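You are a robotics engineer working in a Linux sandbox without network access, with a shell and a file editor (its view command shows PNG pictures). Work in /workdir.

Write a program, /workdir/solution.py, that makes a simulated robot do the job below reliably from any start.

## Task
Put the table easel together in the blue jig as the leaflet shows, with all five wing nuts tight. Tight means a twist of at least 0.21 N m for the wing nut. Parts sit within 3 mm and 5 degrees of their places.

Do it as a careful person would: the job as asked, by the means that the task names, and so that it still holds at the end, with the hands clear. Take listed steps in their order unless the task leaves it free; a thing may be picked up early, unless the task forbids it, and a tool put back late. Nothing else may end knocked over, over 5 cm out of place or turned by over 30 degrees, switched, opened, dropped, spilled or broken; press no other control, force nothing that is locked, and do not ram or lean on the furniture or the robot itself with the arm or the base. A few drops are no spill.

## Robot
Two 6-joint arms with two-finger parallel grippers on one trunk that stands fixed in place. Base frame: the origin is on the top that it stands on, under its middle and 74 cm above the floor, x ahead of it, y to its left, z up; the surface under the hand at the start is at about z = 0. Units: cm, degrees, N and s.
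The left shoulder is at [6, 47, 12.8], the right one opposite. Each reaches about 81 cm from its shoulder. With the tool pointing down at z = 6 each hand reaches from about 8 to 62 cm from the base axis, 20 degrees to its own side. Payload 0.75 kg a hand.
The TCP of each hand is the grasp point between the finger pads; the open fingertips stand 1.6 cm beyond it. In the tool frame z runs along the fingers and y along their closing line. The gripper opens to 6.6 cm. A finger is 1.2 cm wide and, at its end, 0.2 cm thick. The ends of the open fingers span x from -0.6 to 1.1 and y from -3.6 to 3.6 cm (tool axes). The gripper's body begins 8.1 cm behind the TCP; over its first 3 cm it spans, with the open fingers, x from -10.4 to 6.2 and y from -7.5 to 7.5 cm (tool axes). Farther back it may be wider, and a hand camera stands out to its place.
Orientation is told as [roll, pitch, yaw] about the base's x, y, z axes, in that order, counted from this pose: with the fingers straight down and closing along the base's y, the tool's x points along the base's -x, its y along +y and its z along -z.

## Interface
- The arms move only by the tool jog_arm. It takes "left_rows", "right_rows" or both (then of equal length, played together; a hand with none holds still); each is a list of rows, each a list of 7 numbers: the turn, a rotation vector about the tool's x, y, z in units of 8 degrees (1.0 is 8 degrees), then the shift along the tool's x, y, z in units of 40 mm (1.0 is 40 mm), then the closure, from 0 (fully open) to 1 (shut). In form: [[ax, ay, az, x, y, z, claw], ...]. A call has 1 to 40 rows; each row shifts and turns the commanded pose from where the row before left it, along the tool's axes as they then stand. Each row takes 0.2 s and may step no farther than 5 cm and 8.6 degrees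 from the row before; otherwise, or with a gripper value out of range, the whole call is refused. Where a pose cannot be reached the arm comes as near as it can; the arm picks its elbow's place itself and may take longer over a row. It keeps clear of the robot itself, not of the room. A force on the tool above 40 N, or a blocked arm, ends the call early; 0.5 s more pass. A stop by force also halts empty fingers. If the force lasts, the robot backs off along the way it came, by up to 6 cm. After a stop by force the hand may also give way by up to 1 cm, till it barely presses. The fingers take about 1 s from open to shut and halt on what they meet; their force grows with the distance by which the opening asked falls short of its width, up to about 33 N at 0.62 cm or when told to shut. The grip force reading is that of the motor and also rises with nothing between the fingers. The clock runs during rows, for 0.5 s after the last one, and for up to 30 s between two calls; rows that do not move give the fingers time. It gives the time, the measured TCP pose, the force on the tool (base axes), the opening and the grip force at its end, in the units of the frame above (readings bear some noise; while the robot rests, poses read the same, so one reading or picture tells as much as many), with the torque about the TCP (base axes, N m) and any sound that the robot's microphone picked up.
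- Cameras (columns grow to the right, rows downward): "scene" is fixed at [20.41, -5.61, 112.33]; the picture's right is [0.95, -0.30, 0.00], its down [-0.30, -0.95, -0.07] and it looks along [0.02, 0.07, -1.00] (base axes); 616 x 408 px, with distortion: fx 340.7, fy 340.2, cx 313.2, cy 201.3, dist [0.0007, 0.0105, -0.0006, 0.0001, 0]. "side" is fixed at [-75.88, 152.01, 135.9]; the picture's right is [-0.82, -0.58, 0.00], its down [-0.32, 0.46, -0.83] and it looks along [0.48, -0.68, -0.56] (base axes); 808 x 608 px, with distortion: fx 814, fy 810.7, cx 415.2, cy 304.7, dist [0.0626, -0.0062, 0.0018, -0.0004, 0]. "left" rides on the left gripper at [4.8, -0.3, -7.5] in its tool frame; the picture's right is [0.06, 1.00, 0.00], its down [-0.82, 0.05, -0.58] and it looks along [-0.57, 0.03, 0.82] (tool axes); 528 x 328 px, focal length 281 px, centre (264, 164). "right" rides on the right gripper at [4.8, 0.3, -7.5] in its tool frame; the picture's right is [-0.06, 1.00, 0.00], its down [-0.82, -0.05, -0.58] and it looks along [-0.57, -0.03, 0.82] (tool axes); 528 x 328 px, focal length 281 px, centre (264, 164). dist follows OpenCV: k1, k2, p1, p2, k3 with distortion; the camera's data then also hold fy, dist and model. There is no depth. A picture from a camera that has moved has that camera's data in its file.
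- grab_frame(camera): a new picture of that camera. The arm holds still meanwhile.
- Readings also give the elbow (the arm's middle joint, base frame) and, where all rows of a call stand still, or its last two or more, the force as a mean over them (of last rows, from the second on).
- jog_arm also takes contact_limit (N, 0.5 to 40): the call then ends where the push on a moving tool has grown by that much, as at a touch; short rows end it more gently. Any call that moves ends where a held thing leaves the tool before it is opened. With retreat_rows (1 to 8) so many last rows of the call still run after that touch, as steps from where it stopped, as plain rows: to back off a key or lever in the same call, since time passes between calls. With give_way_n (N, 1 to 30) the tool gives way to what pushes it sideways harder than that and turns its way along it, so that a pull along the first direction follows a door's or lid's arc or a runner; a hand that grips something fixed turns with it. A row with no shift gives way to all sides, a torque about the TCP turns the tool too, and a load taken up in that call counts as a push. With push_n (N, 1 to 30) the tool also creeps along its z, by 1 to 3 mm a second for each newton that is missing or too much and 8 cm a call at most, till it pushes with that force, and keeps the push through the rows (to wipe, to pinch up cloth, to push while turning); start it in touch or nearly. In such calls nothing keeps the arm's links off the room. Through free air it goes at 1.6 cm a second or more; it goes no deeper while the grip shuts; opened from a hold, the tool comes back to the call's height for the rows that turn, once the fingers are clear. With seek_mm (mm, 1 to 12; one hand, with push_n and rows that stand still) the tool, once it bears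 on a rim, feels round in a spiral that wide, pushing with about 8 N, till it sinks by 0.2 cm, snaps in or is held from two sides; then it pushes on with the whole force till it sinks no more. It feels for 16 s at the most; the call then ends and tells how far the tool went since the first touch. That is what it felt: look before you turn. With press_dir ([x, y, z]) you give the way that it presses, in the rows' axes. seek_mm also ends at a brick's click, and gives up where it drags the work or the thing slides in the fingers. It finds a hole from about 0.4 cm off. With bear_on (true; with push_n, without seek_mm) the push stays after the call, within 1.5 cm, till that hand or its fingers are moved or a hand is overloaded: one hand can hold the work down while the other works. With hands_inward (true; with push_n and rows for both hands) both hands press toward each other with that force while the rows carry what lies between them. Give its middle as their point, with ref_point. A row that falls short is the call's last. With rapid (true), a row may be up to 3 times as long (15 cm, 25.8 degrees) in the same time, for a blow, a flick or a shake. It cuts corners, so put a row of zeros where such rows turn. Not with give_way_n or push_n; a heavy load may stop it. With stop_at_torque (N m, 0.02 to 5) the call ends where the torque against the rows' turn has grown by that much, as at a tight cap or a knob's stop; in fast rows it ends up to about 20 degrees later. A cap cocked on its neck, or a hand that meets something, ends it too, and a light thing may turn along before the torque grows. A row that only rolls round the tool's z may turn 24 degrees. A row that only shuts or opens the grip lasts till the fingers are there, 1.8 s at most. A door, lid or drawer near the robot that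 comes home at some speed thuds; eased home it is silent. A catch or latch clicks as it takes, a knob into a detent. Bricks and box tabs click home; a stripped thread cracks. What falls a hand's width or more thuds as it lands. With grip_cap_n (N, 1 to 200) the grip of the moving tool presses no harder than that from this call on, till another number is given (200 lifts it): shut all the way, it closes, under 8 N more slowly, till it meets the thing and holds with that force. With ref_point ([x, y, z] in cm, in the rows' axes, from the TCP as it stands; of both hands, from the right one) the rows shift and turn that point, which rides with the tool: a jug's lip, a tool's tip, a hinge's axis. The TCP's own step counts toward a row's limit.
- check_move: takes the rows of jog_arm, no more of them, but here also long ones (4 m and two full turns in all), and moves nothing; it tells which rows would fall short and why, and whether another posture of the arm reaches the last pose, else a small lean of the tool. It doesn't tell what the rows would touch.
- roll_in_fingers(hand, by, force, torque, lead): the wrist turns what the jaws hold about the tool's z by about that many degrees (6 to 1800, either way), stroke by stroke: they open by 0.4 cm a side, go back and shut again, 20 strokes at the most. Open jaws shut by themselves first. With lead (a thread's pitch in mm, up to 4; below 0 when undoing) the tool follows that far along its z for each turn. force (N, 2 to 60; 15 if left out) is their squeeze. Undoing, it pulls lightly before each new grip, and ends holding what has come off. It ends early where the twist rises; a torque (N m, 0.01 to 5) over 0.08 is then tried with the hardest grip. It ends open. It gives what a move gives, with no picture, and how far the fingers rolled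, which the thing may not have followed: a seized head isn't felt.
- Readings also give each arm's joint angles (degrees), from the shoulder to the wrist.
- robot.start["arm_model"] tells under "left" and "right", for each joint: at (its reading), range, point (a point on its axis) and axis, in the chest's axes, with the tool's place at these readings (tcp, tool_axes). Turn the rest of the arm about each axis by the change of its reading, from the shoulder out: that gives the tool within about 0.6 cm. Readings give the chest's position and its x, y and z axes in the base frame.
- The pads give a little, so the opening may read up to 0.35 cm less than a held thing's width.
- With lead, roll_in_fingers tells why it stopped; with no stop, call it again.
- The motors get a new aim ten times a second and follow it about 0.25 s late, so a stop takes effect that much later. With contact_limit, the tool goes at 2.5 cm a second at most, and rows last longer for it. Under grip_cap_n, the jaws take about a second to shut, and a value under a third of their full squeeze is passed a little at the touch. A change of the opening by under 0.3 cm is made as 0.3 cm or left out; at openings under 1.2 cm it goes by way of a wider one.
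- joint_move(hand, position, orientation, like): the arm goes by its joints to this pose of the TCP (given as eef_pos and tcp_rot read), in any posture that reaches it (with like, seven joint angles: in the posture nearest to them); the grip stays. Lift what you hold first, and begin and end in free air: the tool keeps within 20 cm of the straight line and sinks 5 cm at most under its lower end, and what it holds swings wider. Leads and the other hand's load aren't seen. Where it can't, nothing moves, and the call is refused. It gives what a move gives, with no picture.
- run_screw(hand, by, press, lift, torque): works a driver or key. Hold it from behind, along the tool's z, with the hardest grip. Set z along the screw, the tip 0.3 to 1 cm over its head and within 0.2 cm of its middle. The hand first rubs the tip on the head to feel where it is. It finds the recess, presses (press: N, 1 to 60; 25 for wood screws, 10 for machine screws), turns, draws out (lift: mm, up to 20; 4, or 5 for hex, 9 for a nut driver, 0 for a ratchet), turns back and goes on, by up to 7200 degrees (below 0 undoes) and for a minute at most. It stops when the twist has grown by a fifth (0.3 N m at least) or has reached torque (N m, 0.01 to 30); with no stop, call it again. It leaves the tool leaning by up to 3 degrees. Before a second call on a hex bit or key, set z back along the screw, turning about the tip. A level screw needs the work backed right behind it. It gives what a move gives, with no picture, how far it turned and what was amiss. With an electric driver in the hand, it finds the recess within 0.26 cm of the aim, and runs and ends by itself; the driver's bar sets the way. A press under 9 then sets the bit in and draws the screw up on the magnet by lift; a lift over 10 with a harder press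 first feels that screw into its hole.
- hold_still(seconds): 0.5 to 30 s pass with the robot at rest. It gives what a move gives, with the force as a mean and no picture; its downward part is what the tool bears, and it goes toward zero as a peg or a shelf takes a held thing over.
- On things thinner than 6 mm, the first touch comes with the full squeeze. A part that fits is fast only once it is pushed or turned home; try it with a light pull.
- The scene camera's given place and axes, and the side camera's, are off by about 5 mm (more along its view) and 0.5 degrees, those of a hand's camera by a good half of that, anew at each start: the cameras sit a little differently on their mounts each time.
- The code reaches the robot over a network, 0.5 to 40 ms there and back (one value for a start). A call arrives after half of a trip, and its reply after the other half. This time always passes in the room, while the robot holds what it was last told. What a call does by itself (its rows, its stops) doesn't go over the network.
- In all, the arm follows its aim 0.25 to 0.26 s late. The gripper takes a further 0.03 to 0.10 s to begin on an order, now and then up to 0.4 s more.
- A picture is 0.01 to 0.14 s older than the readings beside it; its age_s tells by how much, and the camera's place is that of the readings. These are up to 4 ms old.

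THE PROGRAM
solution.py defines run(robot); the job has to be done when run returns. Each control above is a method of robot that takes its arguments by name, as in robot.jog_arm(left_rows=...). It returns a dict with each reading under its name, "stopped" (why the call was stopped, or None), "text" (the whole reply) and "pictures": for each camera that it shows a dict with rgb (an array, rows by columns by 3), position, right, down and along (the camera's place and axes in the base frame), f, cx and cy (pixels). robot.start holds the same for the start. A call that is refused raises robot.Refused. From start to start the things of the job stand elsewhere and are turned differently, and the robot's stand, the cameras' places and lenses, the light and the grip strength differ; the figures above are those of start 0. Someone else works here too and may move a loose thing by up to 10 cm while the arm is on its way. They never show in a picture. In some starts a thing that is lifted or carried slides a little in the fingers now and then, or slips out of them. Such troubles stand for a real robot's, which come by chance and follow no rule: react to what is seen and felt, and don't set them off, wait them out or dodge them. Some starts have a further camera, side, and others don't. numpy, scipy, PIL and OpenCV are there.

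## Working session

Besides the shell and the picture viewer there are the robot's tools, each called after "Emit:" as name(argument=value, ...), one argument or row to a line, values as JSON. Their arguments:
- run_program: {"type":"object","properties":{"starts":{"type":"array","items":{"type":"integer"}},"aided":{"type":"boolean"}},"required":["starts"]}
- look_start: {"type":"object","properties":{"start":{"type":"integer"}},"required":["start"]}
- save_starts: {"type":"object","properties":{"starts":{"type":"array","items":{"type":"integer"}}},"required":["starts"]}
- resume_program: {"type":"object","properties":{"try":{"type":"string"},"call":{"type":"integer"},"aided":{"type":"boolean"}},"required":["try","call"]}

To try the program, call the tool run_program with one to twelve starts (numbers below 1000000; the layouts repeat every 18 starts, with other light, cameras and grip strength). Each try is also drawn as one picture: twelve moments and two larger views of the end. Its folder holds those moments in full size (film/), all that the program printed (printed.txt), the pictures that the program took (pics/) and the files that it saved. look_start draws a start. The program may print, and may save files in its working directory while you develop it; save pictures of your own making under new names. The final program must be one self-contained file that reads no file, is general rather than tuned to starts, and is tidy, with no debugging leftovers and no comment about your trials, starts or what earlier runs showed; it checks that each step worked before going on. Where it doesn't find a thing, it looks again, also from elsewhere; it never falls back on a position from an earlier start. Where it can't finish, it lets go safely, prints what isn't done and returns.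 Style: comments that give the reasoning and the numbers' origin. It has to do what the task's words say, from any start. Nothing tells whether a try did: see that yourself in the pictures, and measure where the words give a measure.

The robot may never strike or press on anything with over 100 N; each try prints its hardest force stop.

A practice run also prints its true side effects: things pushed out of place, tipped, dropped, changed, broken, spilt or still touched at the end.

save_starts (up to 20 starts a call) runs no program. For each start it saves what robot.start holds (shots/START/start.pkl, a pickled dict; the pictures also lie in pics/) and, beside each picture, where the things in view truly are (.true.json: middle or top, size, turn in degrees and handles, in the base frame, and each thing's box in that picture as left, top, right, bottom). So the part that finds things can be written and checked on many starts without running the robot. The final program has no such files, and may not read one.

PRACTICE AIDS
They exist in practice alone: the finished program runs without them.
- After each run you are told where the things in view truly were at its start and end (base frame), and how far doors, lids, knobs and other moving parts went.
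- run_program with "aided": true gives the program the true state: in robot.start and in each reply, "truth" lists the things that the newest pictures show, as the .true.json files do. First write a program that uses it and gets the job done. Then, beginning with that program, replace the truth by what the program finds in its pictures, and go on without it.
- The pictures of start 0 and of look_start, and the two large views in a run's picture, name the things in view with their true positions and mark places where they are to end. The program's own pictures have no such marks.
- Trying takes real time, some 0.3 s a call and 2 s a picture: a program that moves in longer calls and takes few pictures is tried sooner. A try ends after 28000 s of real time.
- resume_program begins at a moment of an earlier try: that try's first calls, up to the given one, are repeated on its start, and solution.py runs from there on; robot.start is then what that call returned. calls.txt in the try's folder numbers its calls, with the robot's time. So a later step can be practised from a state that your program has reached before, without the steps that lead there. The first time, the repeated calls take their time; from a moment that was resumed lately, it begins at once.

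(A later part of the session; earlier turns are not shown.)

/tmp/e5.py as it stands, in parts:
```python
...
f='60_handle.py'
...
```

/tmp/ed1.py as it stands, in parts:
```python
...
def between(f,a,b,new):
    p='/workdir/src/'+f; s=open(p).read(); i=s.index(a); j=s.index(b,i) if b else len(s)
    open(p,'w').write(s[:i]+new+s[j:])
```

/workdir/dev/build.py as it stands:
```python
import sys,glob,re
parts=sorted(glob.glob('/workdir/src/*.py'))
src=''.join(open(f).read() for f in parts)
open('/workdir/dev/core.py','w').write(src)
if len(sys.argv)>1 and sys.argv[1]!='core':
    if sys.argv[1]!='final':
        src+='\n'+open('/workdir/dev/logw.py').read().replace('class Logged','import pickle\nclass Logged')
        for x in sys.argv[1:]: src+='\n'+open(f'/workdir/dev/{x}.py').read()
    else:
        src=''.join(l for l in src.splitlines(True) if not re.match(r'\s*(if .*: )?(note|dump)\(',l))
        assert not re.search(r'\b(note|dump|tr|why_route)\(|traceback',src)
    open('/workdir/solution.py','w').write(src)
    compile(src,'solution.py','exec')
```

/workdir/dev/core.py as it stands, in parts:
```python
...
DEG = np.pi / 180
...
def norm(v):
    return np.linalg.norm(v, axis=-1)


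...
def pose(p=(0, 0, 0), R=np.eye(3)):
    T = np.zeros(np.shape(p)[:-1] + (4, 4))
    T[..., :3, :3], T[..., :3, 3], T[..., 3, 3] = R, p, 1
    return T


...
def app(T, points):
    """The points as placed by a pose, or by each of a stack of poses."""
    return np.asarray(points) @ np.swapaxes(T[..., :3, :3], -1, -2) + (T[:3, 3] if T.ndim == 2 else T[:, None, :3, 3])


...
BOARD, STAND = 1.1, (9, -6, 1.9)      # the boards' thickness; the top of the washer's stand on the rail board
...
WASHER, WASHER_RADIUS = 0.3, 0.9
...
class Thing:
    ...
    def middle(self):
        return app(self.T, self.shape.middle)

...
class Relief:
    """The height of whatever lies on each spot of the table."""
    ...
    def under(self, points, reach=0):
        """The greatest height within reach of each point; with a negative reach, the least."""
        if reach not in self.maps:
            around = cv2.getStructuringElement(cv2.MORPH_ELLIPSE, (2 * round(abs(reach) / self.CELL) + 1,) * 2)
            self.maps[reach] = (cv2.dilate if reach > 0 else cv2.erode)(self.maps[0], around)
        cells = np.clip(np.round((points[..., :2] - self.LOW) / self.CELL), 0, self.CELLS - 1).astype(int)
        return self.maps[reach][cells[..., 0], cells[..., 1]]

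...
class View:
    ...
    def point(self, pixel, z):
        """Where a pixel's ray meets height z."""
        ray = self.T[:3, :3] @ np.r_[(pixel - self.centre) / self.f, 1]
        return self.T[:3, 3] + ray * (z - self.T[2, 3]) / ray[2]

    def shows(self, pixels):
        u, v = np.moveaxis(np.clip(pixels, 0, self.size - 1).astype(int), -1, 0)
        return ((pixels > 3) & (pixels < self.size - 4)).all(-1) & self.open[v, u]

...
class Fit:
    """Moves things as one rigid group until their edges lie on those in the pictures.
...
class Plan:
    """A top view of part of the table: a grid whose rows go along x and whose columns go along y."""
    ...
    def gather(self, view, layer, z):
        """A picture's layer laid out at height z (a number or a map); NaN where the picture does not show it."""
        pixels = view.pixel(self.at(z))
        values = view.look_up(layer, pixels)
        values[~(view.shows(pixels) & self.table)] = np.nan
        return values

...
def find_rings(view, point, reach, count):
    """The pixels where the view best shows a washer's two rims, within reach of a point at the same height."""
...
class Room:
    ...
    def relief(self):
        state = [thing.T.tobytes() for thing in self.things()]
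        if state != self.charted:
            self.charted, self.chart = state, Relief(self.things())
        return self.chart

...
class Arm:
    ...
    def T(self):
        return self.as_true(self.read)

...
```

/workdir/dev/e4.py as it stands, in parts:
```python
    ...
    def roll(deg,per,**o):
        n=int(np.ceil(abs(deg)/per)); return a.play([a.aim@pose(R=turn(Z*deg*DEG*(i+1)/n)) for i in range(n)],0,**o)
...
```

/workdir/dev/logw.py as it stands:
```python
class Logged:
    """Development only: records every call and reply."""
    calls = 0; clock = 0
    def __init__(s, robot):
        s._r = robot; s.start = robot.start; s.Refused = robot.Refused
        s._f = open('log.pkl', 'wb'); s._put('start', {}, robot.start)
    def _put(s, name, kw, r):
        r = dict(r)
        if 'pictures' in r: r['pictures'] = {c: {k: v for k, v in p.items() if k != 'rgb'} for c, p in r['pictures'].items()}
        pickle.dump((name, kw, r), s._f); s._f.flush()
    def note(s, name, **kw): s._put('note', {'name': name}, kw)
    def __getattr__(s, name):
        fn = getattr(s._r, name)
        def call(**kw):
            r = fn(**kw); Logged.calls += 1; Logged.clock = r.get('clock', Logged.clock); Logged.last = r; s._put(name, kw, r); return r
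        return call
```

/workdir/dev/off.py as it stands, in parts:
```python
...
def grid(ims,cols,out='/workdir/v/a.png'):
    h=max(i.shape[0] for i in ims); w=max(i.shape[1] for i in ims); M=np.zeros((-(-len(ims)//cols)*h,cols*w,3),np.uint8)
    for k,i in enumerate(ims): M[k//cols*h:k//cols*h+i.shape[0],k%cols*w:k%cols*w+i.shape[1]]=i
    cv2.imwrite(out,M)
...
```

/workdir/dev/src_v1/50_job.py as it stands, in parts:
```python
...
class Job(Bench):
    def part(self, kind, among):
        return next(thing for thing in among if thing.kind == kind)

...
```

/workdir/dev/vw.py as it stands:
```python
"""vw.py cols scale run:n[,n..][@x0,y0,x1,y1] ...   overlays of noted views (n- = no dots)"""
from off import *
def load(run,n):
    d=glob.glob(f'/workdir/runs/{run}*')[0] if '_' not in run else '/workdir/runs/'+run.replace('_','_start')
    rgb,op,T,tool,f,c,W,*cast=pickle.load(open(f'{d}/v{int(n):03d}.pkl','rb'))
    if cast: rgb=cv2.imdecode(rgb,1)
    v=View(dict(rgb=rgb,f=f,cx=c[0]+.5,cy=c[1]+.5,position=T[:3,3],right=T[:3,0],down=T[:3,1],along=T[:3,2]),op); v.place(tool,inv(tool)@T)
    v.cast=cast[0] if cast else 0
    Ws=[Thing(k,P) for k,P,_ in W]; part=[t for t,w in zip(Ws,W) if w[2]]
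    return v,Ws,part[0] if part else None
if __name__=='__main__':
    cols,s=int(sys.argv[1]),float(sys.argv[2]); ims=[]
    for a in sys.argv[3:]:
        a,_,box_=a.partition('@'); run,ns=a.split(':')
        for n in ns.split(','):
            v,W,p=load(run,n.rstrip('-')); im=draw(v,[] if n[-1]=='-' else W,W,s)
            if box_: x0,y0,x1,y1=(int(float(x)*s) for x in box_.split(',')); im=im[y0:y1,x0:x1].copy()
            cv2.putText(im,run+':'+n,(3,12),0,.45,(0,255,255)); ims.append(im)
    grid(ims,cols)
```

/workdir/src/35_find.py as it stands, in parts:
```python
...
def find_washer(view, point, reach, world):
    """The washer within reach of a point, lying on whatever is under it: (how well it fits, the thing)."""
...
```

```bash
cd /workdir; ls -d runs/03*; cat runs/030*/notes.txt; for s in 180 182 183 184 185 187 189 193; do echo "== $s"; sed -n '/CHECKPOINT 6/,/CHECKPOINT 7/p' runs/029_start$s/notes.txt | grep -E "washer|TROUBLE" | cut -c1-170 | head -7; done
```

```text
runs/030_start193
Traceback (most recent call last):
  File "solution.py", line 2138, in main
    show('start',arm)
    ~~~~^^^^^^^^^^^^^
  File "solution.py", line 2134, in show
    p=arm.T[:3,3]; note(what,p=p,q5=joints_of(arm.side,arm.read)[5]/DEG,F=arm.force,op=arm.opening,nut=tr('wing nut',p),rail=tr('head rail',p,9),prop=tr('prop',p,20))
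                                                                                                       ~~^^^^^^^^^^^^^^
  File "solution.py", line 2114, in tr
    for t in Logged.last.get('truth') or []:
             ^^^^^^^^^^^
AttributeError: type object 'Logged' has no attribute 'last'
[0|0s] end real=0.00
== 180
[486|595s] washer? washer #53 scores=0.18,0.97 a=42.63,-40.48,2.03 b=42.72,-40.06,2.03 second=#52
[490|602s] washer? washer #55 scores=0.24,0.26 a=27.83,-45.07,1.75 b=32.75,-46.81,1.75 second=#54
[494|607s] washer? washer #57 scores=0.16,0.16 a=45.71,-45.62,1.23 b=48.55,-46.45,0.15 second=#56
[498|613s] washer? washer #59 scores=0.32,0.21 a=46.62,-33.71,2.83 b=42.13,-27.51,2.83 second=#58
[502|621s] washer? washer #61 scores=0.08,0.18 a=46.80,-41.92,1.24 b=47.02,-36.59,1.24 second=#60
[506|626s] washer? washer #63 scores=0.21,0.23 a=32.33,-46.83,1.75 b=27.53,-45.37,1.75 second=#62
[510|632s] washer? washer #65 scores=0.00,0.08 a=24.10,-26.62,1.23 b=36.75,-23.82,1.24 second=#64
== 182
[505|626s] washer? washer #57 scores=0.13,0.97 a=49.16,-47.15,1.27 b=46.68,-44.71,2.07 second=#56
[509|632s] washer? washer #59 scores=0.13,0.06 a=41.35,-49.22,1.28 b=35.75,-51.89,0.15 second=#58
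[513|638s] washer? washer #61 scores=0.16,0.03 a=48.69,-52.75,1.75 b=47.38,-52.12,0.15 second=#60
[517|644s] washer? washer #63 scores=0.06,0.16 a=53.18,-34.51,0.15 b=52.31,-33.64,1.28 second=#62
[521|656s] washer? washer #65 scores=0.13,0.21 a=63.81,-45.44,0.15 b=65.26,-37.66,0.15 second=#64
[525|662s] washer? washer #67 scores=0.03,0.16 a=38.46,-52.03,0.15 b=41.75,-50.43,1.28 second=#66
[529|668s] washer? washer #69 scores=0.16,0.16 a=28.63,-40.87,2.88 b=36.53,-28.40,1.28 second=#68
== 183
[495|597s] washer? washer #55 scores=0.89,0.95 a=46.90,-43.97,2.00 b=46.87,-43.81,2.01 second=#54
[495|597s] plan washer arm=right cost=0.00 at=0.33,0.00,1.37 lean=0.00 then=0.00 rest=0.00 to=44.04,-6.63,6.55 w=1.80 open=3.60
[497|601s] hover washer #56 score=0.18 moved=0.46,-1.21,0.00
[497|601s] TROUBLE step=the washer why=the washer is no longer where it was
[509|621s] washer? washer #58 scores=0.87,0.92 a=46.87,-43.95,2.01 b=46.88,-43.80,2.01 second=#57
[509|621s] plan washer arm=right cost=0.56 at=0.06,0.00,1.52 lean=15.00 then=15.00 rest=0.00 to=44.04,-6.63,6.55 w=1.80 open=3.60
[511|624s] hover washer #59 score=0.24 moved=0.32,-1.10,0.00
== 184
[464|576s] washer? washer #53 scores=0.21,0.95 a=38.98,-42.65,2.90 b=46.88,-39.85,2.10 second=#52
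[468|583s] washer? washer #55 scores=0.13,0.09 a=35.58,-37.86,2.90 b=36.56,-38.98,1.30 second=#54
[472|588s] washer? washer #57 scores=0.29,0.14 a=50.14,-45.64,1.30 b=49.09,-44.39,1.30 second=#56
[476|594s] washer? washer #59 scores=0.11,0.13 a=50.77,-27.66,1.31 b=51.12,-23.31,1.30 second=#58
[480|602s] washer? washer #61 scores=0.08,0.00 a=64.48,-47.32,0.15 b=59.93,-35.38,0.15 second=#60
[484|606s] washer? washer #63 scores=0.11,0.00 a=41.30,-46.71,0.15 b=41.85,-47.35,0.15 second=#62
[488|612s] washer? washer #65 scores=0.08,0.13 a=34.88,-23.02,1.30 b=37.38,-23.62,1.30 second=#64
== 185
[519|621s] washer? washer #56 scores=0.84,0.97 a=41.03,-40.19,1.99 b=41.00,-40.10,1.99 second=#55
[519|621s] plan washer arm=right cost=0.16 at=0.19,0.00,1.47 lean=8.00 then=8.00 rest=0.00 to=39.36,-0.96,6.55 w=1.80 open=3.60
[521|625s] hover washer #57 score=0.24 moved=-0.18,-0.68,0.00
[521|625s] TROUBLE step=the washer why=the washer is no longer where it was
[533|644s] washer? washer #59 scores=0.18,0.97 a=35.66,-42.82,2.80 b=41.00,-40.09,1.99 second=#58
[537|651s] washer? washer #61 scores=0.18,0.16 a=34.51,-42.78,2.79 b=24.76,-42.63,2.80 second=#60
[541|658s] washer? washer #63 scores=0.08,0.13 a=45.62,-31.89,1.19 b=45.69,-27.73,1.19 second=#62
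== 187
[679|874s] washer? washer #70 scores=0.92,0.95 a=47.18,-44.33,2.02 b=47.28,-44.32,2.02 second=#69
[679|874s] plan washer arm=right cost=0.00 at=0.33,0.00,1.37 lean=0.00 then=0.00 rest=0.00 to=43.20,-5.90,6.55 w=1.80 open=3.60
[681|877s] hover washer #71 score=0.16 moved=-0.91,-1.61,0.00
[681|877s] TROUBLE step=the washer why=the washer is no longer where it was
[693|897s] washer? washer #73 scores=0.95,0.89 a=47.19,-44.27,2.02 b=47.28,-44.34,2.02 second=#72
[693|897s] plan washer arm=right cost=0.56 at=0.58,0.00,1.35 lean=15.00 then=15.00 rest=0.00 to=43.20,-5.90,6.55 w=1.80 open=3.60
[695|901s] hover washer #74 score=0.16 moved=1.23,0.04,0.00
== 189
[600|728s] washer? washer #67 scores=0.16,0.97 a=33.13,-41.96,2.84 b=37.31,-43.96,2.03 second=#66
[604|735s] washer? washer #69 scores=0.16,0.32 a=32.25,-41.65,2.84 b=22.99,-42.90,2.84 second=#68
[608|741s] washer? washer #71 scores=0.12,0.22 a=34.17,-48.58,1.23 b=31.63,-49.00,2.84 second=#70
[612|747s] washer? washer #73 scores=0.05,0.11 a=40.95,-36.58,1.24 b=45.11,-28.14,0.15 second=#72
[616|763s] washer? washer #75 scores=0.13,0.18 a=41.67,-48.72,1.23 b=41.55,-40.00,1.23 second=#74
[620|769s] washer? washer #77 scores=0.12,0.03 a=30.98,-48.12,1.23 b=24.13,-51.62,0.15 second=#76
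[624|775s] washer? washer #79 scores=0.34,0.08 a=31.93,-39.66,2.82 b=29.16,-27.91,1.23 second=#78
== 193
[494|608s] washer? washer #57 scores=0.89,0.95 a=45.96,-40.35,2.02 b=46.00,-40.18,2.03 second=#56
[494|608s] plan washer arm=right cost=0.50 at=0.46,0.00,1.37 lean=8.00 then=8.00 rest=0.00 to=43.35,-0.63,6.55 w=1.80 open=3.60
[496|612s] hover washer #58 score=0.18 moved=0.27,-0.56,0.00
[496|612s] TROUBLE step=the washer why=the washer is no longer where it was
[508|632s] washer? washer #60 scores=0.21,0.92 a=46.22,-40.96,2.03 b=45.99,-40.17,2.03 second=#59
[512|638s] washer? washer #62 scores=0.11,0.21 a=34.38,-45.20,1.23 b=29.30,-40.16,2.83 second=#61
[516|645s] washer? washer #64 scores=0.24,0.25 a=49.82,-31.92,2.83 b=50.06,-32.88,2.83 second=#63
```

```bash
cd /workdir; sed -i 's/^    restore(b,.\/workdir\/runs\/029_start193\/ck_9.pkl.)/&; Logged.last=robot.start/' dev/e8.py; python dev/build.py d e8; grep -n "class Logged" -A28 solution.py | head -50; tail -12 solution.py
```

```text
2028:class Logged:
2029-    """Development only: records every call and reply."""
2030-    calls = 0; clock = 0
2031-    def __init__(s, robot):
2032-        s._r = robot; s.start = robot.start; s.Refused = robot.Refused
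2033-        s._f = open('log.pkl', 'wb'); s._put('start', {}, robot.start)
2034-    def _put(s, name, kw, r):
2035-        r = dict(r)
2036-        if 'pictures' in r: r['pictures'] = {c: {k: v for k, v in p.items() if k != 'rgb'} for c, p in r['pictures'].items()}
2037-        pickle.dump((name, kw, r), s._f); s._f.flush()
2038-    def note(s, name, **kw): s._put('note', {'name': name}, kw)
2039-    def __getattr__(s, name):
2040-        fn = getattr(s._r, name)
2041-        def call(**kw):
2042-            r = fn(**kw); Logged.calls += 1; Logged.clock = r.get('clock', Logged.clock); Logged.last = r; s._put(name, kw, r); return r
2043-        return call
2044-
2045-import os,time,traceback
2046-np.set_printoptions(precision=2,suppress=True,linewidth=220)
2047-_notes=open('notes.txt','w'); _B=[None]; _n=[0]
2048-NAME={'picture ledge':'ledge','head rail':'head rail','easel leg':'leg','easel mast':'mast','hinged prop':'prop','thick washer':'washer','wing nut':'nut','rail board':'rail board','leg board':'leg board','easel jig':'jig'}
2049-def _fmt(k,v):
2050-    if isinstance(v,np.ndarray) and v.shape==(6,): v=np.r_[v[:3],v[3:]/DEG]
2051-    if isinstance(v,np.ndarray): return k+'='+','.join(f'{x:.2f}' for x in v.ravel())
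2052-    return f'{k}={v:.2f}' if isinstance(v,float) else f'{k}={v}'
2053-def dump(view,part=None):
2054-    _n[0]+=1; W=_B[0].world(part)+([part] if part else [])
2055-    pickle.dump((cv2.imencode('.png',view.rgb)[1],view.opening,view.T,view.tool,view.f,view.centre,[(t.kind,t.T,t is part) for t in W],view.cast),open(f'v{_n[0]:03d}.pkl','wb')); return f'#{_n[0]}'
2056-def note(what,part=None,view=None,fit=None,**kw):
def show(what,arm):
    p=arm.T[:3,3]; note(what,p=p,q5=joints_of(arm.side,arm.read)[5]/DEG,F=arm.force,op=arm.opening,nut=tr('wing nut',p),rail=tr('head rail',p,9),prop=tr('prop',p,20))
def main(b,robot):
    restore(b,'/workdir/runs/029_start193/ck_9.pkl'); Logged.last=robot.start
    arm=b.right; arm.take(robot.start); arm.aim=pickle.load(open('/workdir/dev/aim193.pkl','rb')); arm.gape=0
    show('start',arm)
    for angle in (10,20,30,45,60):
        arm.play(arm.rolling(joints_of(arm.side,arm.aim)[5]+angle*DEG,12*DEG)); show(f'turned {angle}',arm)
        aim=arm.aim; arm.follow([raised(aim,0.6)]); arm.follow([raised(aim,1.2)]); show('pulled',arm)
        t=[t for t in Logged.last['truth'] if t['name']=='head rail']
        arm.follow([raised(aim,0.6)]); arm.follow([aim]); arm.follow([raised(aim,-0.4)]); arm.aim=arm.aim; show('down',arm)
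        if t and t[0]['centre'][2]>5.85: break
```

Emit:
resume_program(
  try="029_start193",
  call=1227,
  aided=true,
)

```text
start 193: the program ran to its end; ended at 1850 s after 6 calls; force stops 0; side effects: easel nut1 is still touched; picture: runs/031_start193/film.png
truly, at the start (base frame, cm): picture ledge middle [37.9, -24.5, 3.8], turned 154.0 degrees; head rail middle [37.4, -32.5, 3.0], turned 0.0 degrees; easel leg middle [38.4, 41.7, 1.7], turned -91.0 degrees; easel leg middle [38.3, 36.1, 1.7], turned -91.0 degrees; easel mast middle [38.4, 30.5, 1.7], turned -91.0 degrees; hinged prop middle [48.2, 24.8, 1.5], turned -91.0 degrees; thick washer middle [46.4, -41.4, 2.1], turned -90.0 degrees; wing nut middle [24.2, -33.0, 1.6], turned -46.0 degrees; wing nut middle [29.1, -39.3, 1.6], turned 108.0 degrees; wing nut middle [49.9, -43.7, 1.6], turned -114.0 degrees; wing nut middle [50.9, -34.3, 1.6], turned -137.0 degrees; wing nut middle [42.4, -37.2, 1.6], turned 15.0 degrees; easel jig middle [35.5, -1.6, 2.4], turned -90.0 degrees; rail board middle [37.4, -35.3, 1.0], turned -90.0 degrees; prop leg middle [36.0, 24.9, 1.6], turned to 0.0 degrees (shut 0.0, open 30.0); easel leaflet middle [64.7, -2.6, 13.3], turned -86.0 degrees
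truly, at the end (base frame, cm): picture ledge middle [26.6, -1.6, 4.3], turned 90.0 degrees; head rail middle [44.6, -1.5, 5.6], turned 90.0 degrees; easel leg middle [33.8, 6.3, 5.6], turned -100.0 degrees; easel leg middle [34.0, -9.4, 5.5], turned -80.0 degrees; easel mast middle [38.4, -1.5, 5.5], turned -90.0 degrees; hinged prop middle [43.5, -1.5, 6.5], turned -90.0 degrees; thick washer middle [44.5, -1.5, 6.5], turned -60.0 degrees; wing nut middle [24.3, -33.0, 1.6], turned -46.0 degrees; wing nut middle [44.6, -1.5, 8.2], turned 47.0 degrees; wing nut middle [44.6, -7.5, 7.0], turned 163.0 degrees; wing nut middle [26.6, -10.8, 7.0], turned -40.0 degrees; easel jig middle [35.5, -1.5, 2.4], turned -90.0 degrees; prop leg middle [31.4, -1.5, 6.6], turned to 0.0 degrees (shut 0.0, open 30.0); easel leaflet middle [64.7, -2.6, 13.3], turned -86.0 degrees; leg board middle [38.4, 33.3, 0.6], turned -91.0 degrees; rail board middle [37.4, -35.3, 1.0], turned -90.0 degrees
truly, parts that move: prop leg turns from 0 (shut) to 30 (open) degrees: 0 at the start, 0 to 0 on the way, 0 at the end
```

```bash
cd /workdir; cat runs/031*/notes.txt; cd dev; python vw.py 3 1 029_180:53,52 029_182:57 029_183:56 029_185:57 029_187:71
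```

```text
[0|0s] start p=43.67,-0.44,9.19 q5=14.31 F=9.70,12.50,8.00 op=1.19 nut=[44.6,-1.5,8.2]y58.0t0 rail=[44.6,-1.5,5.6]y90.0t0 prop=[43.5,-1.4,6.5]y-90.0t0
[1|1846s] turned 10 p=43.73,-0.49,9.18 q5=23.82 F=6.90,8.10,5.00 op=1.19 nut=[44.6,-1.5,8.2]y48.0t0 rail=[44.6,-1.5,5.6]y90.0t0 prop=[43.5,-1.4,6.5]y-90.0t0
[3|1847s] pulled p=43.66,-0.68,9.62 q5=24.06 F=-6.70,-8.90,-6.30 op=1.19 nut=[44.5,-1.7,8.6]y47.0t2 rail=[44.5,-1.6,6.1]y90.0t2 prop=[43.5,-1.6,6.9]y-90.0t2
[6|1850s] down p=43.76,-0.49,9.18 q5=24.31 F=8.00,10.50,11.60 op=1.22 nut=[44.6,-1.5,8.2]y47.0t0 rail=[44.6,-1.5,5.6]y90.0t0 prop=[43.5,-1.5,6.5]y-90.0t0
[6|1850s] end real=13.31
```

View /workdir/v/a.png

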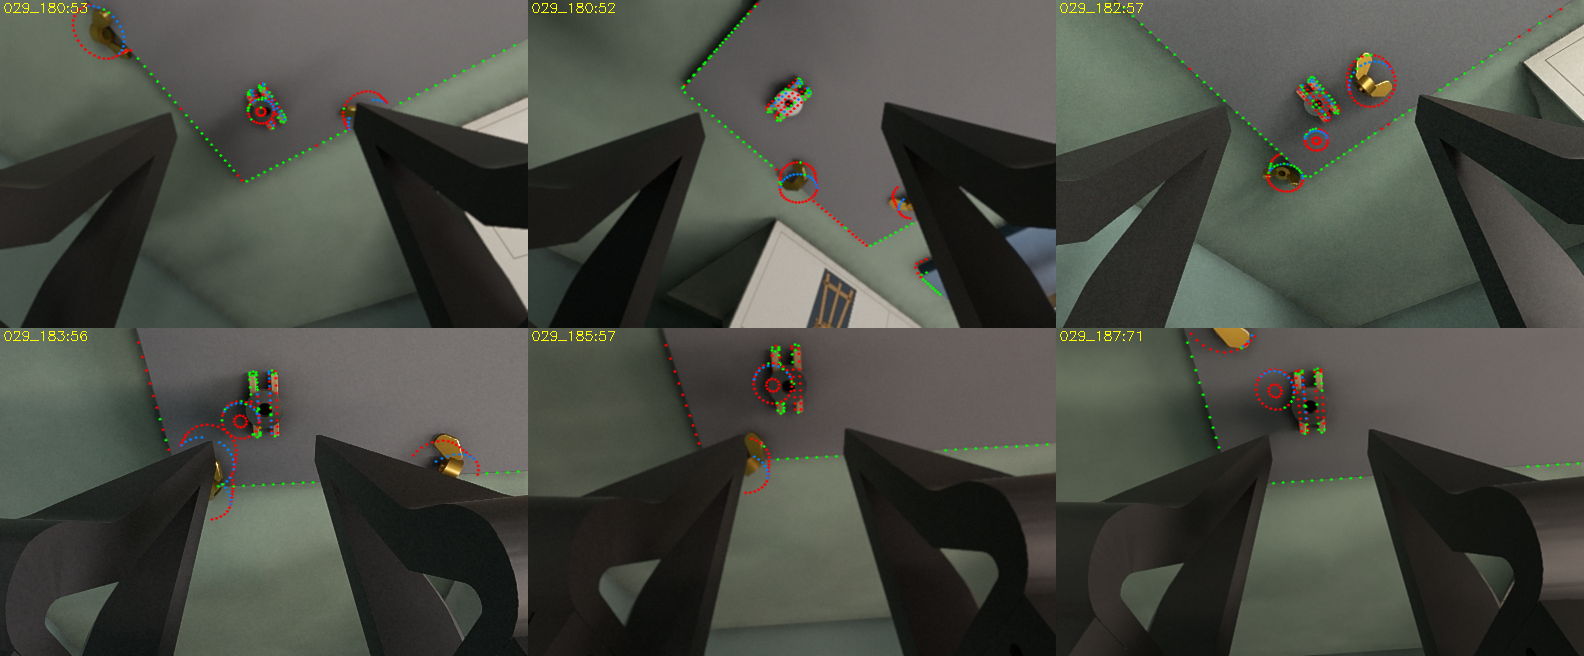

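```bash
cd /workdir/dev; cat vw.py
```

```text
"""vw.py cols scale run:n[,n..][@x0,y0,x1,y1] ...   overlays of noted views (n- = no dots)"""
from off import *
def load(run,n):
    d=glob.glob(f'/workdir/runs/{run}*')[0] if '_' not in run else '/workdir/runs/'+run.replace('_','_start')
    rgb,op,T,tool,f,c,W,*cast=pickle.load(open(f'{d}/v{int(n):03d}.pkl','rb'))
    if cast: rgb=cv2.imdecode(rgb,1)
    v=View(dict(rgb=rgb,f=f,cx=c[0]+.5,cy=c[1]+.5,position=T[:3,3],right=T[:3,0],down=T[:3,1],along=T[:3,2]),op); v.place(tool,inv(tool)@T)
    v.cast=cast[0] if cast else 0
    Ws=[Thing(k,P) for k,P,_ in W]; part=[t for t,w in zip(Ws,W) if w[2]]
    return v,Ws,part[0] if part else None
if __name__=='__main__':
    cols,s=int(sys.argv[1]),float(sys.argv[2]); ims=[]
    for a in sys.argv[3:]:
        a,_,box_=a.partition('@'); run,ns=a.split(':')
        for n in ns.split(','):
            v,W,p=load(run,n.rstrip('-')); im=draw(v,[] if n[-1]=='-' else W,W,s)
            if box_: x0,y0,x1,y1=(int(float(x)*s) for x in box_.split(',')); im=im[y0:y1,x0:x1].copy()
            cv2.putText(im,run+':'+n,(3,12),0,.45,(0,255,255)); ims.append(im)
    grid(ims,cols)
```

```bash
cd /workdir/dev; python vw.py 4 4 029_180:53-@225,70,305,140 029_182:57-@220,65,300,135 029_183:56-@220,40,300,110 029_185:57-@220,20,300,90 029_187:71-@210,40,290,110 029_193:58-@220,30,300,100 029_184:53-@220,65,300,135 029_189:67-@220,65,300,135 029_183:55-@220,65,300,135 029_183:54-@220,65,300,135 029_187:70-@220,65,300,135 029_187:69-@220,65,300,135
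```

```text
(no output)
```

View /workdir/v/a.png

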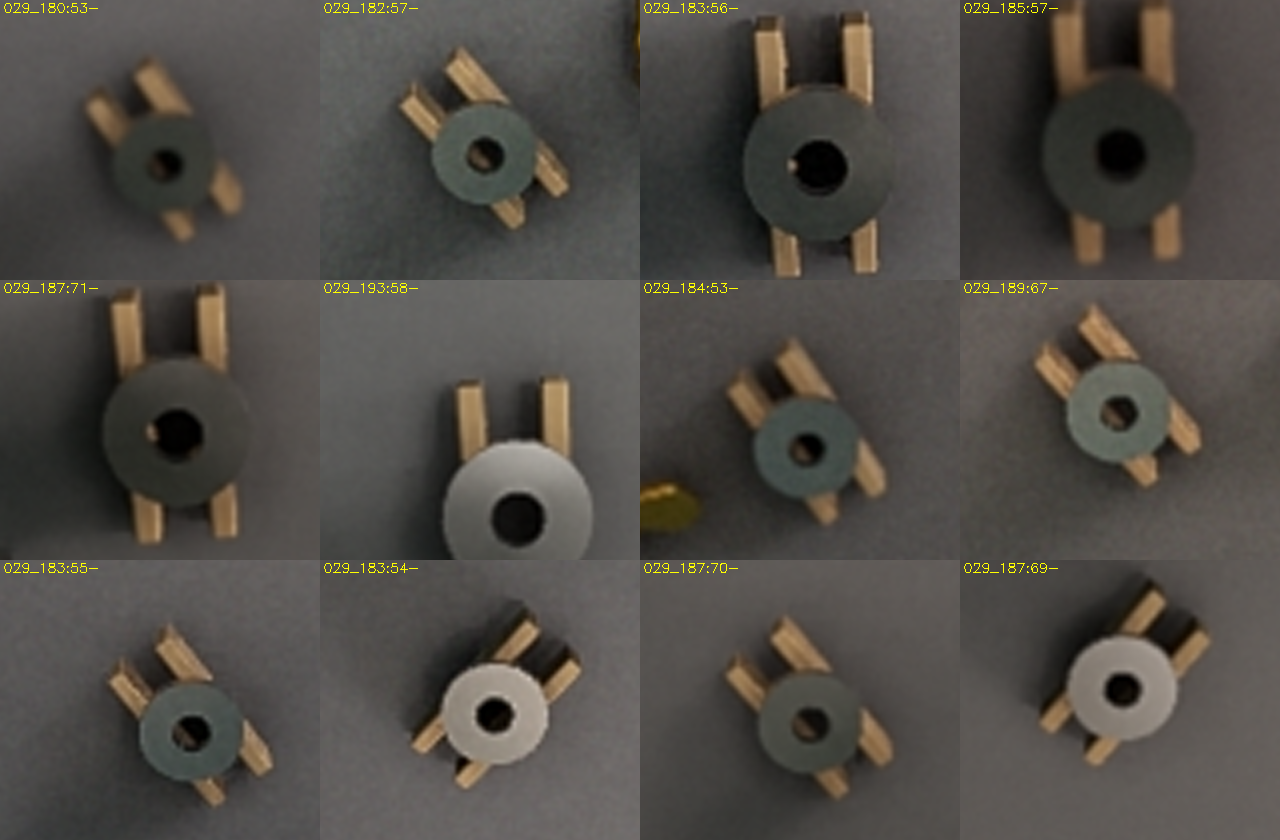

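```bash
cd /workdir; python dev/build.py core; cd dev; cat > t41.py <<'E'
from vw import *
for run,n in (('029_193',58),('029_183',56),('029_182',57),('029_189',67),('029_184',53),('029_185',57)):
    v,W,p=load(run,n); W=[t for t in W if t is not p]; b=[t for t in W if t.kind=='rail board'][0]; point=app(b.T,STAND); relief=Relief(W)
    print(run,n,point,[(t.kind,t.middle.round(1)) for t in W if norm(t.middle-point)<5],v.pixel(point+Z*.3))
    for pixel in find_rings(v,point+Z*WASHER,0.6 if n in(58,56) or run=='029_185' else 7,4):
        place=point
        for _ in range(3): place=v.point(pixel,relief.under(place,0.6)+WASHER)-Z*WASHER
        w=Thing('washer',pose(place)); f=Fit([(v,w)],W,(0.15,0.15,0.05,1,1,0.1),(5,4,3,2,2))
        print('  ',pixel,place,w.T[:3,3],'%.2f'%f.score,f.count)
E
python t41.py
```

```text
029_193 58 [ 45.98 -40.27   1.88] [('lump', array([ 49.9, -42.6,   1.9]))] [268.72  89.24]
   [255.96  94.73] [ 46.22 -40.91   1.88] [ 46.23 -40.84   1.88] 0.18 38
   [234.    66.91] [ 44.98 -41.96   1.08] [ 44.98 -41.83   1.08] 0.16 38
   [269.39  61.62] [ 44.7  -40.19   1.88] [ 44.77 -40.16   1.88] 0.16 38
   [301.88  61.85] [ 44.89 -38.57   1.08] [ 44.89 -38.68   1.08] 0.11 38
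029_183 56 [ 46.88 -43.89   1.86] [('lump', array([ 49.3, -47.2,   1.9]))] [263.98  81.39]
   [230.51  48.57] [ 45.46 -45.35   1.07] [ 45.51 -45.36   1.07] 0.14 36
   [277.72  85.21] [ 47.12 -43.25   1.86] [ 47.1  -43.27   1.86] 0.18 38
   [238.57  93.26] [ 47.36 -45.17   1.86] [ 47.33 -45.1    1.86] 0.21 38
   [290.3   54.59] [ 45.76 -42.61   1.86] [ 45.75 -42.6    1.86] 0.11 38
029_182 57 [ 46.68 -44.77   1.92] [('lump', array([ 47.7, -41.2,   1.9]))] [263.   103.01]
   [211.86  99.91] [ 44.42 -47.66   1.13] [ 44.43 -47.67   1.13] 0.00 38
   [275.78 172.93] [ 53.12 -48.65   0.  ] [ 53.07 -48.65  -0.  ] 0.06 34
   [276.24  59.98] [ 45.17 -42.4    1.13] [ 45.16 -42.42   1.13] 0.00 38
   [132.18  58.81] [ 39.08 -49.66   1.13] [ 39.07 -49.62   1.12] 0.05 38
029_189 67 [ 37.31 -43.94   1.88] [('lump', array([ 39. , -39.5,   1.9]))] [259.85  97.38]
   [230.12 169.68] [ 41.69 -50.75   0.  ] [ 41.68 -50.71  -0.  ] 0.08 36
   [248.11  29.58] [ 33.37 -41.75   2.69] [ 33.33 -41.76   2.69] 0.16 38
   [253.73 159.6 ] [ 41.56 -47.89   1.09] [ 41.55 -47.9    1.09] 0.08 38
   [155.71  65.16] [ 31.46 -47.56   2.69] [ 31.68 -47.67   2.69] 0.32 38
029_184 53 [ 46.91 -39.86   1.95] [('lump', array([ 46.3, -43.9,   1.9]))] [262.54 106.73]
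   [330.63 117.25] [ 50.62 -36.29   1.15] [ 50.64 -36.28   1.15] 0.00 38
   [210.31  94.71] [ 44.44 -42.64   1.15] [ 44.43 -42.65   1.15] 0.00 35
   [238.25 166.57] [ 50.53 -44.64   1.15] [ 50.61 -44.59   1.15] 0.05 38
   [218.43 177.4 ] [ 51.15 -47.42   0.  ] [ 51.16 -47.4   -0.  ] 0.13 38
029_185 57 [ 41.01 -40.14   1.84] [] [259.16  58.32]
   [243.53  56.77] [ 40.85 -40.86   1.84] [ 40.84 -40.82   1.84] 0.24 38
   [271.04  39.33] [ 40.21 -39.5    1.84] [ 40.16 -39.48   1.84] 0.16 38
   [231.26  88.11] [ 42.79 -41.88   1.05] [ 42.75 -41.81   1.04] 0.08 38
   [220.9   30.39] [ 39.82 -41.79   1.05] [ 39.86 -41.67   1.05] 0.13 38
```

```bash
cd /workdir/dev; cat > t42.py <<'E'
from vw import *
ims=[]
for run,n in (('029_193',58),('029_183',56),('029_182',57),('029_189',67)):
    view,W,p=load(run,n); b=[t for t in W if t.kind=='rail board'][0]; point=app(b.T,STAND)+Z*.3; reach=1.5
    plan = Plan(point[:2] - reach - 1, point[:2] + reach + 1, 0.08)
    top = plan.gather(view, view.tones, point[2])
    slope_x, slope_y = np.nan_to_num(np.gradient(top, axis=(0, 1)))
    rims = np.zeros((2,) + top.shape[:2])
    for angle in np.arange(12) * 15 * DEG:
        c, s = np.cos(angle), np.sin(angle)
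        across, along = (np.minimum(norm(slope), 0.012) for slope in (c * slope_x + s * slope_y, c * slope_y - s * slope_x))
        for rim, radius in zip(rims, (WASHER_RADIUS, 0.3)):
            for sign in (1, -1):
                rim += np.roll(across - along, np.round(np.array([c, s]) * sign * radius / plan.cell).astype(int), (0, 1))
    print(rims.max((1,2)),rims[:,31,31])
    g=lambda a:cv2.resize(np.dstack([np.clip(128+a*500,0,255).astype(np.uint8)]*3),None,fx=4,fy=4,interpolation=0)
    ims+=[cv2.resize(np.nan_to_num(plan.gather(view,view.smooth,point[2])).astype(np.uint8),None,fx=4,fy=4),g(np.hypot(norm(slope_x),norm(slope_y))*20-.25),g(rims[0]),g(rims[1])]
grid(ims,4)
E
python t42.py
```

```text
[0.08 0.07] [0.03 0.03]
[0.07 0.07] [0.02 0.  ]
[0.07 0.1 ] [0.02 0.01]
[0.07 0.07] [0.04 0.02]
```

View /workdir/v/a.png

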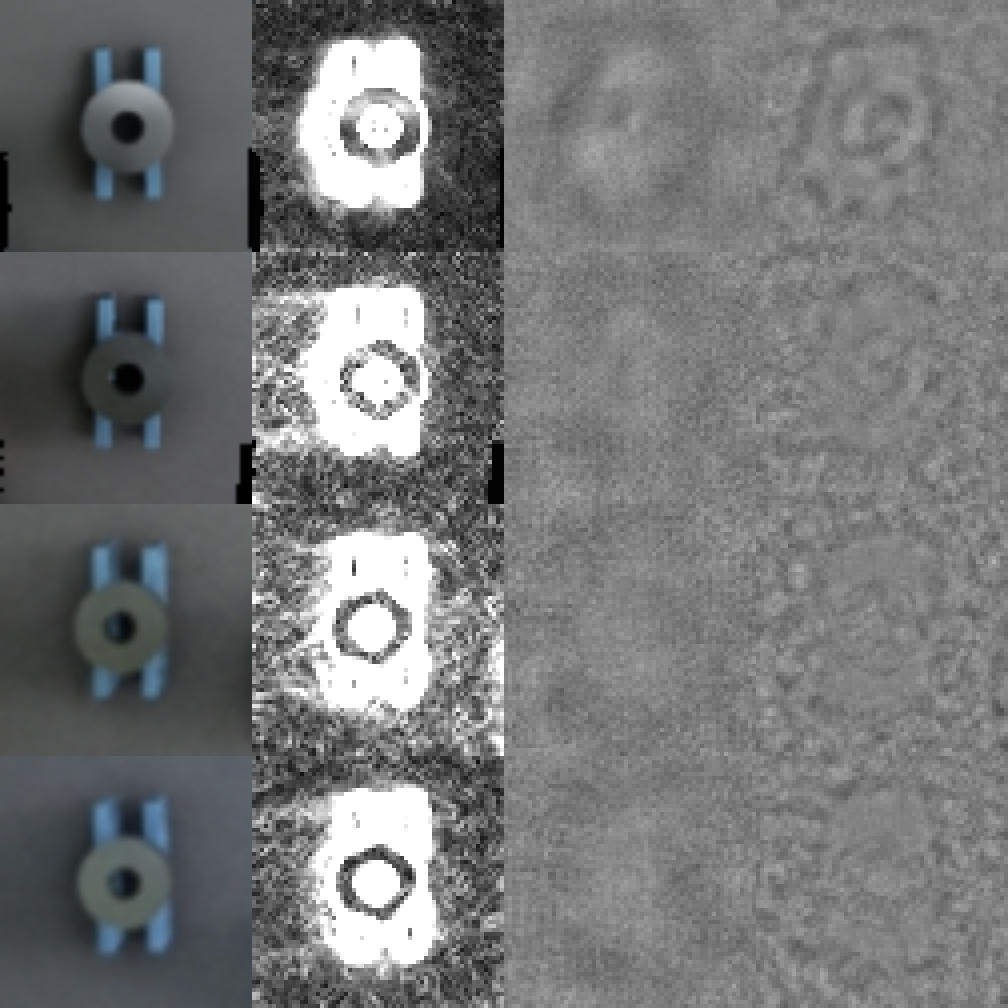

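```bash
cd /workdir; cat /tmp/ed1.py; python - <<'E'
import sys; sys.path.insert(0,'/tmp')
from ed1 import *
between('35_find.py','def find_rings(','def find_washer(','''def find_rings(view, point, reach, count):
    """The pixels where the view best shows a washer's two rims, within reach of a point at the same height."""
    plan = Plan(point[:2] - reach - 1, point[:2] + reach + 1, 0.08)
    slope_x, slope_y = np.nan_to_num(np.gradient(plan.gather(view, view.tones, point[2]), axis=(0, 1)))
    # An edge's direction as a complex number of twice its angle, so that either side may be the brighter.
    # Its size is near 1 for any step well above the grain.
    slope = slope_x + 1j * slope_y
    edges = (slope ** 2).sum(2) / ((abs(slope) ** 2).sum(2) + 0.008 ** 2)
    dx, dy = np.mgrid[-14:15, -14:15] * plan.cell
    rims = []
    for radius in (WASHER_RADIUS, 0.3):
        ring = np.exp(-((np.hypot(dx, dy) - radius) / 0.1) ** 2)
        ring = ring * np.exp(2j * np.arctan2(dy, dx)) / ring.sum()
        rims.append(sum(cv2.filter2D(part(edges), -1, part(ring)) for part in (np.real, np.imag)))
    score, pixels = rims[0] + np.minimum(*rims), []
    for _ in range(count):
        cell = np.unravel_index(score.argmax(), score.shape)
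        pixels.append(view.pixel(np.r_[plan.grid[cell], point[2]]))
        score[norm(plan.grid - plan.grid[cell]) < 1.5] = -1
    return pixels


''')
E
python dev/build.py core; cd dev; cat > t43.py <<'E'
from vw import *
import re
for d in sorted(glob.glob('/workdir/runs/029_start*')):
    run='029_'+d.split('start')[-1]; out=[]; neg=[]
    for line in open(d+'/notes.txt'):
        if 'washer?' not in line and 'hover washer' not in line: continue
        for n in re.findall(r'#(\d+)',line):
            v,W,p=load(run,n); W=[t for t in W if t.kind!='washer']; b=[t for t in W if t.kind=='rail board'][0]; point=app(b.T,STAND)
            hover='hover' in line
            centre=point if hover else v.point(np.array([264,100.]),1.5)
            if len(out)+len(neg)>16: continue
            s,w=find_washer(v,centre,0.6 if hover else 7,W)
            vis=v.shows(v.pixel(point)) and abs(point-centre)[:2].max()<7
            (out if vis else neg).append('%s%.2f/%.1f'%('h'*hover,s,norm((w.middle-point)[:2])) if vis else '%.2f'%s)
    print(run,' '.join(out),'| neg',' '.join(neg))
E
python t43.py
```

```text
import re
def sub(f,a,b,n=1):
    p='/workdir/src/'+f; s=open(p).read()
    assert s.count(a)>=1,(f,a[:60]); assert n==0 or s.count(a)==n,(f,a[:60],s.count(a))
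    open(p,'w').write(s.replace(a,b))
def between(f,a,b,new):
    p='/workdir/src/'+f; s=open(p).read(); i=s.index(a); j=s.index(b,i) if b else len(s)
    open(p,'w').write(s[:i]+new+s[j:])
029_180 0.89/0.1 0.97/0.1 | neg 0.21 0.26 0.33 0.30 0.39 0.58 0.21 0.23 0.47 0.47 0.11 0.11 0.06 0.08 0.42
029_181  | neg 
029_182 0.87/0.2 0.95/0.1 | neg 0.16 0.39 0.34 0.45 0.29 0.31 0.34 0.18 0.11 0.16 0.29 0.16 0.05 0.08 0.24
029_183 0.89/0.1 0.95/0.0 h1.00/0.0 0.84/0.2 0.92/0.0 h0.87/0.1 0.92/0.1 0.92/0.0 h0.95/0.1 0.89/0.1 0.89/0.0 h0.84/0.1 0.84/0.1 0.87/0.1 h0.97/0.1 | neg 
029_184 1.00/0.1 0.97/0.0 | neg 0.47 0.53 0.32 0.37 0.11 0.21 0.18 0.11 0.45 0.24 0.13 0.16 0.26 0.35 0.16
029_185 0.89/0.1 1.00/0.0 h0.87/0.0 0.84/0.1 1.00/0.0 | neg 0.47 0.33 0.11 0.21 0.26 0.16 0.11 0.13 0.26 0.42 0.24 0.24
029_187 0.95/0.1 0.95/0.1 h0.79/0.0 0.95/0.0 0.87/0.1 h0.97/0.1 0.95/0.1 0.97/0.1 h0.87/0.1 | neg 
029_189 0.95/0.1 0.97/0.0 | neg 0.42 0.21 0.21 0.16 0.37 0.42 0.18 0.18 0.34 0.23 0.29 0.42 0.03 0.00 0.32
029_190 0.89/0.1 0.92/0.0 h0.95/0.0 | neg 
029_193 0.92/0.1 0.97/0.0 h1.00/0.0 0.92/0.1 0.92/0.0 | neg 0.13 0.31 0.37 0.36 0.34 0.32 0.50 0.37 0.37 0.53 0.34 0.21
029_194 0.87/0.2 0.89/0.1 h0.92/0.1 | neg 
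029_195 0.97/0.1 0.95/0.0 h0.87/0.0 | neg 
```

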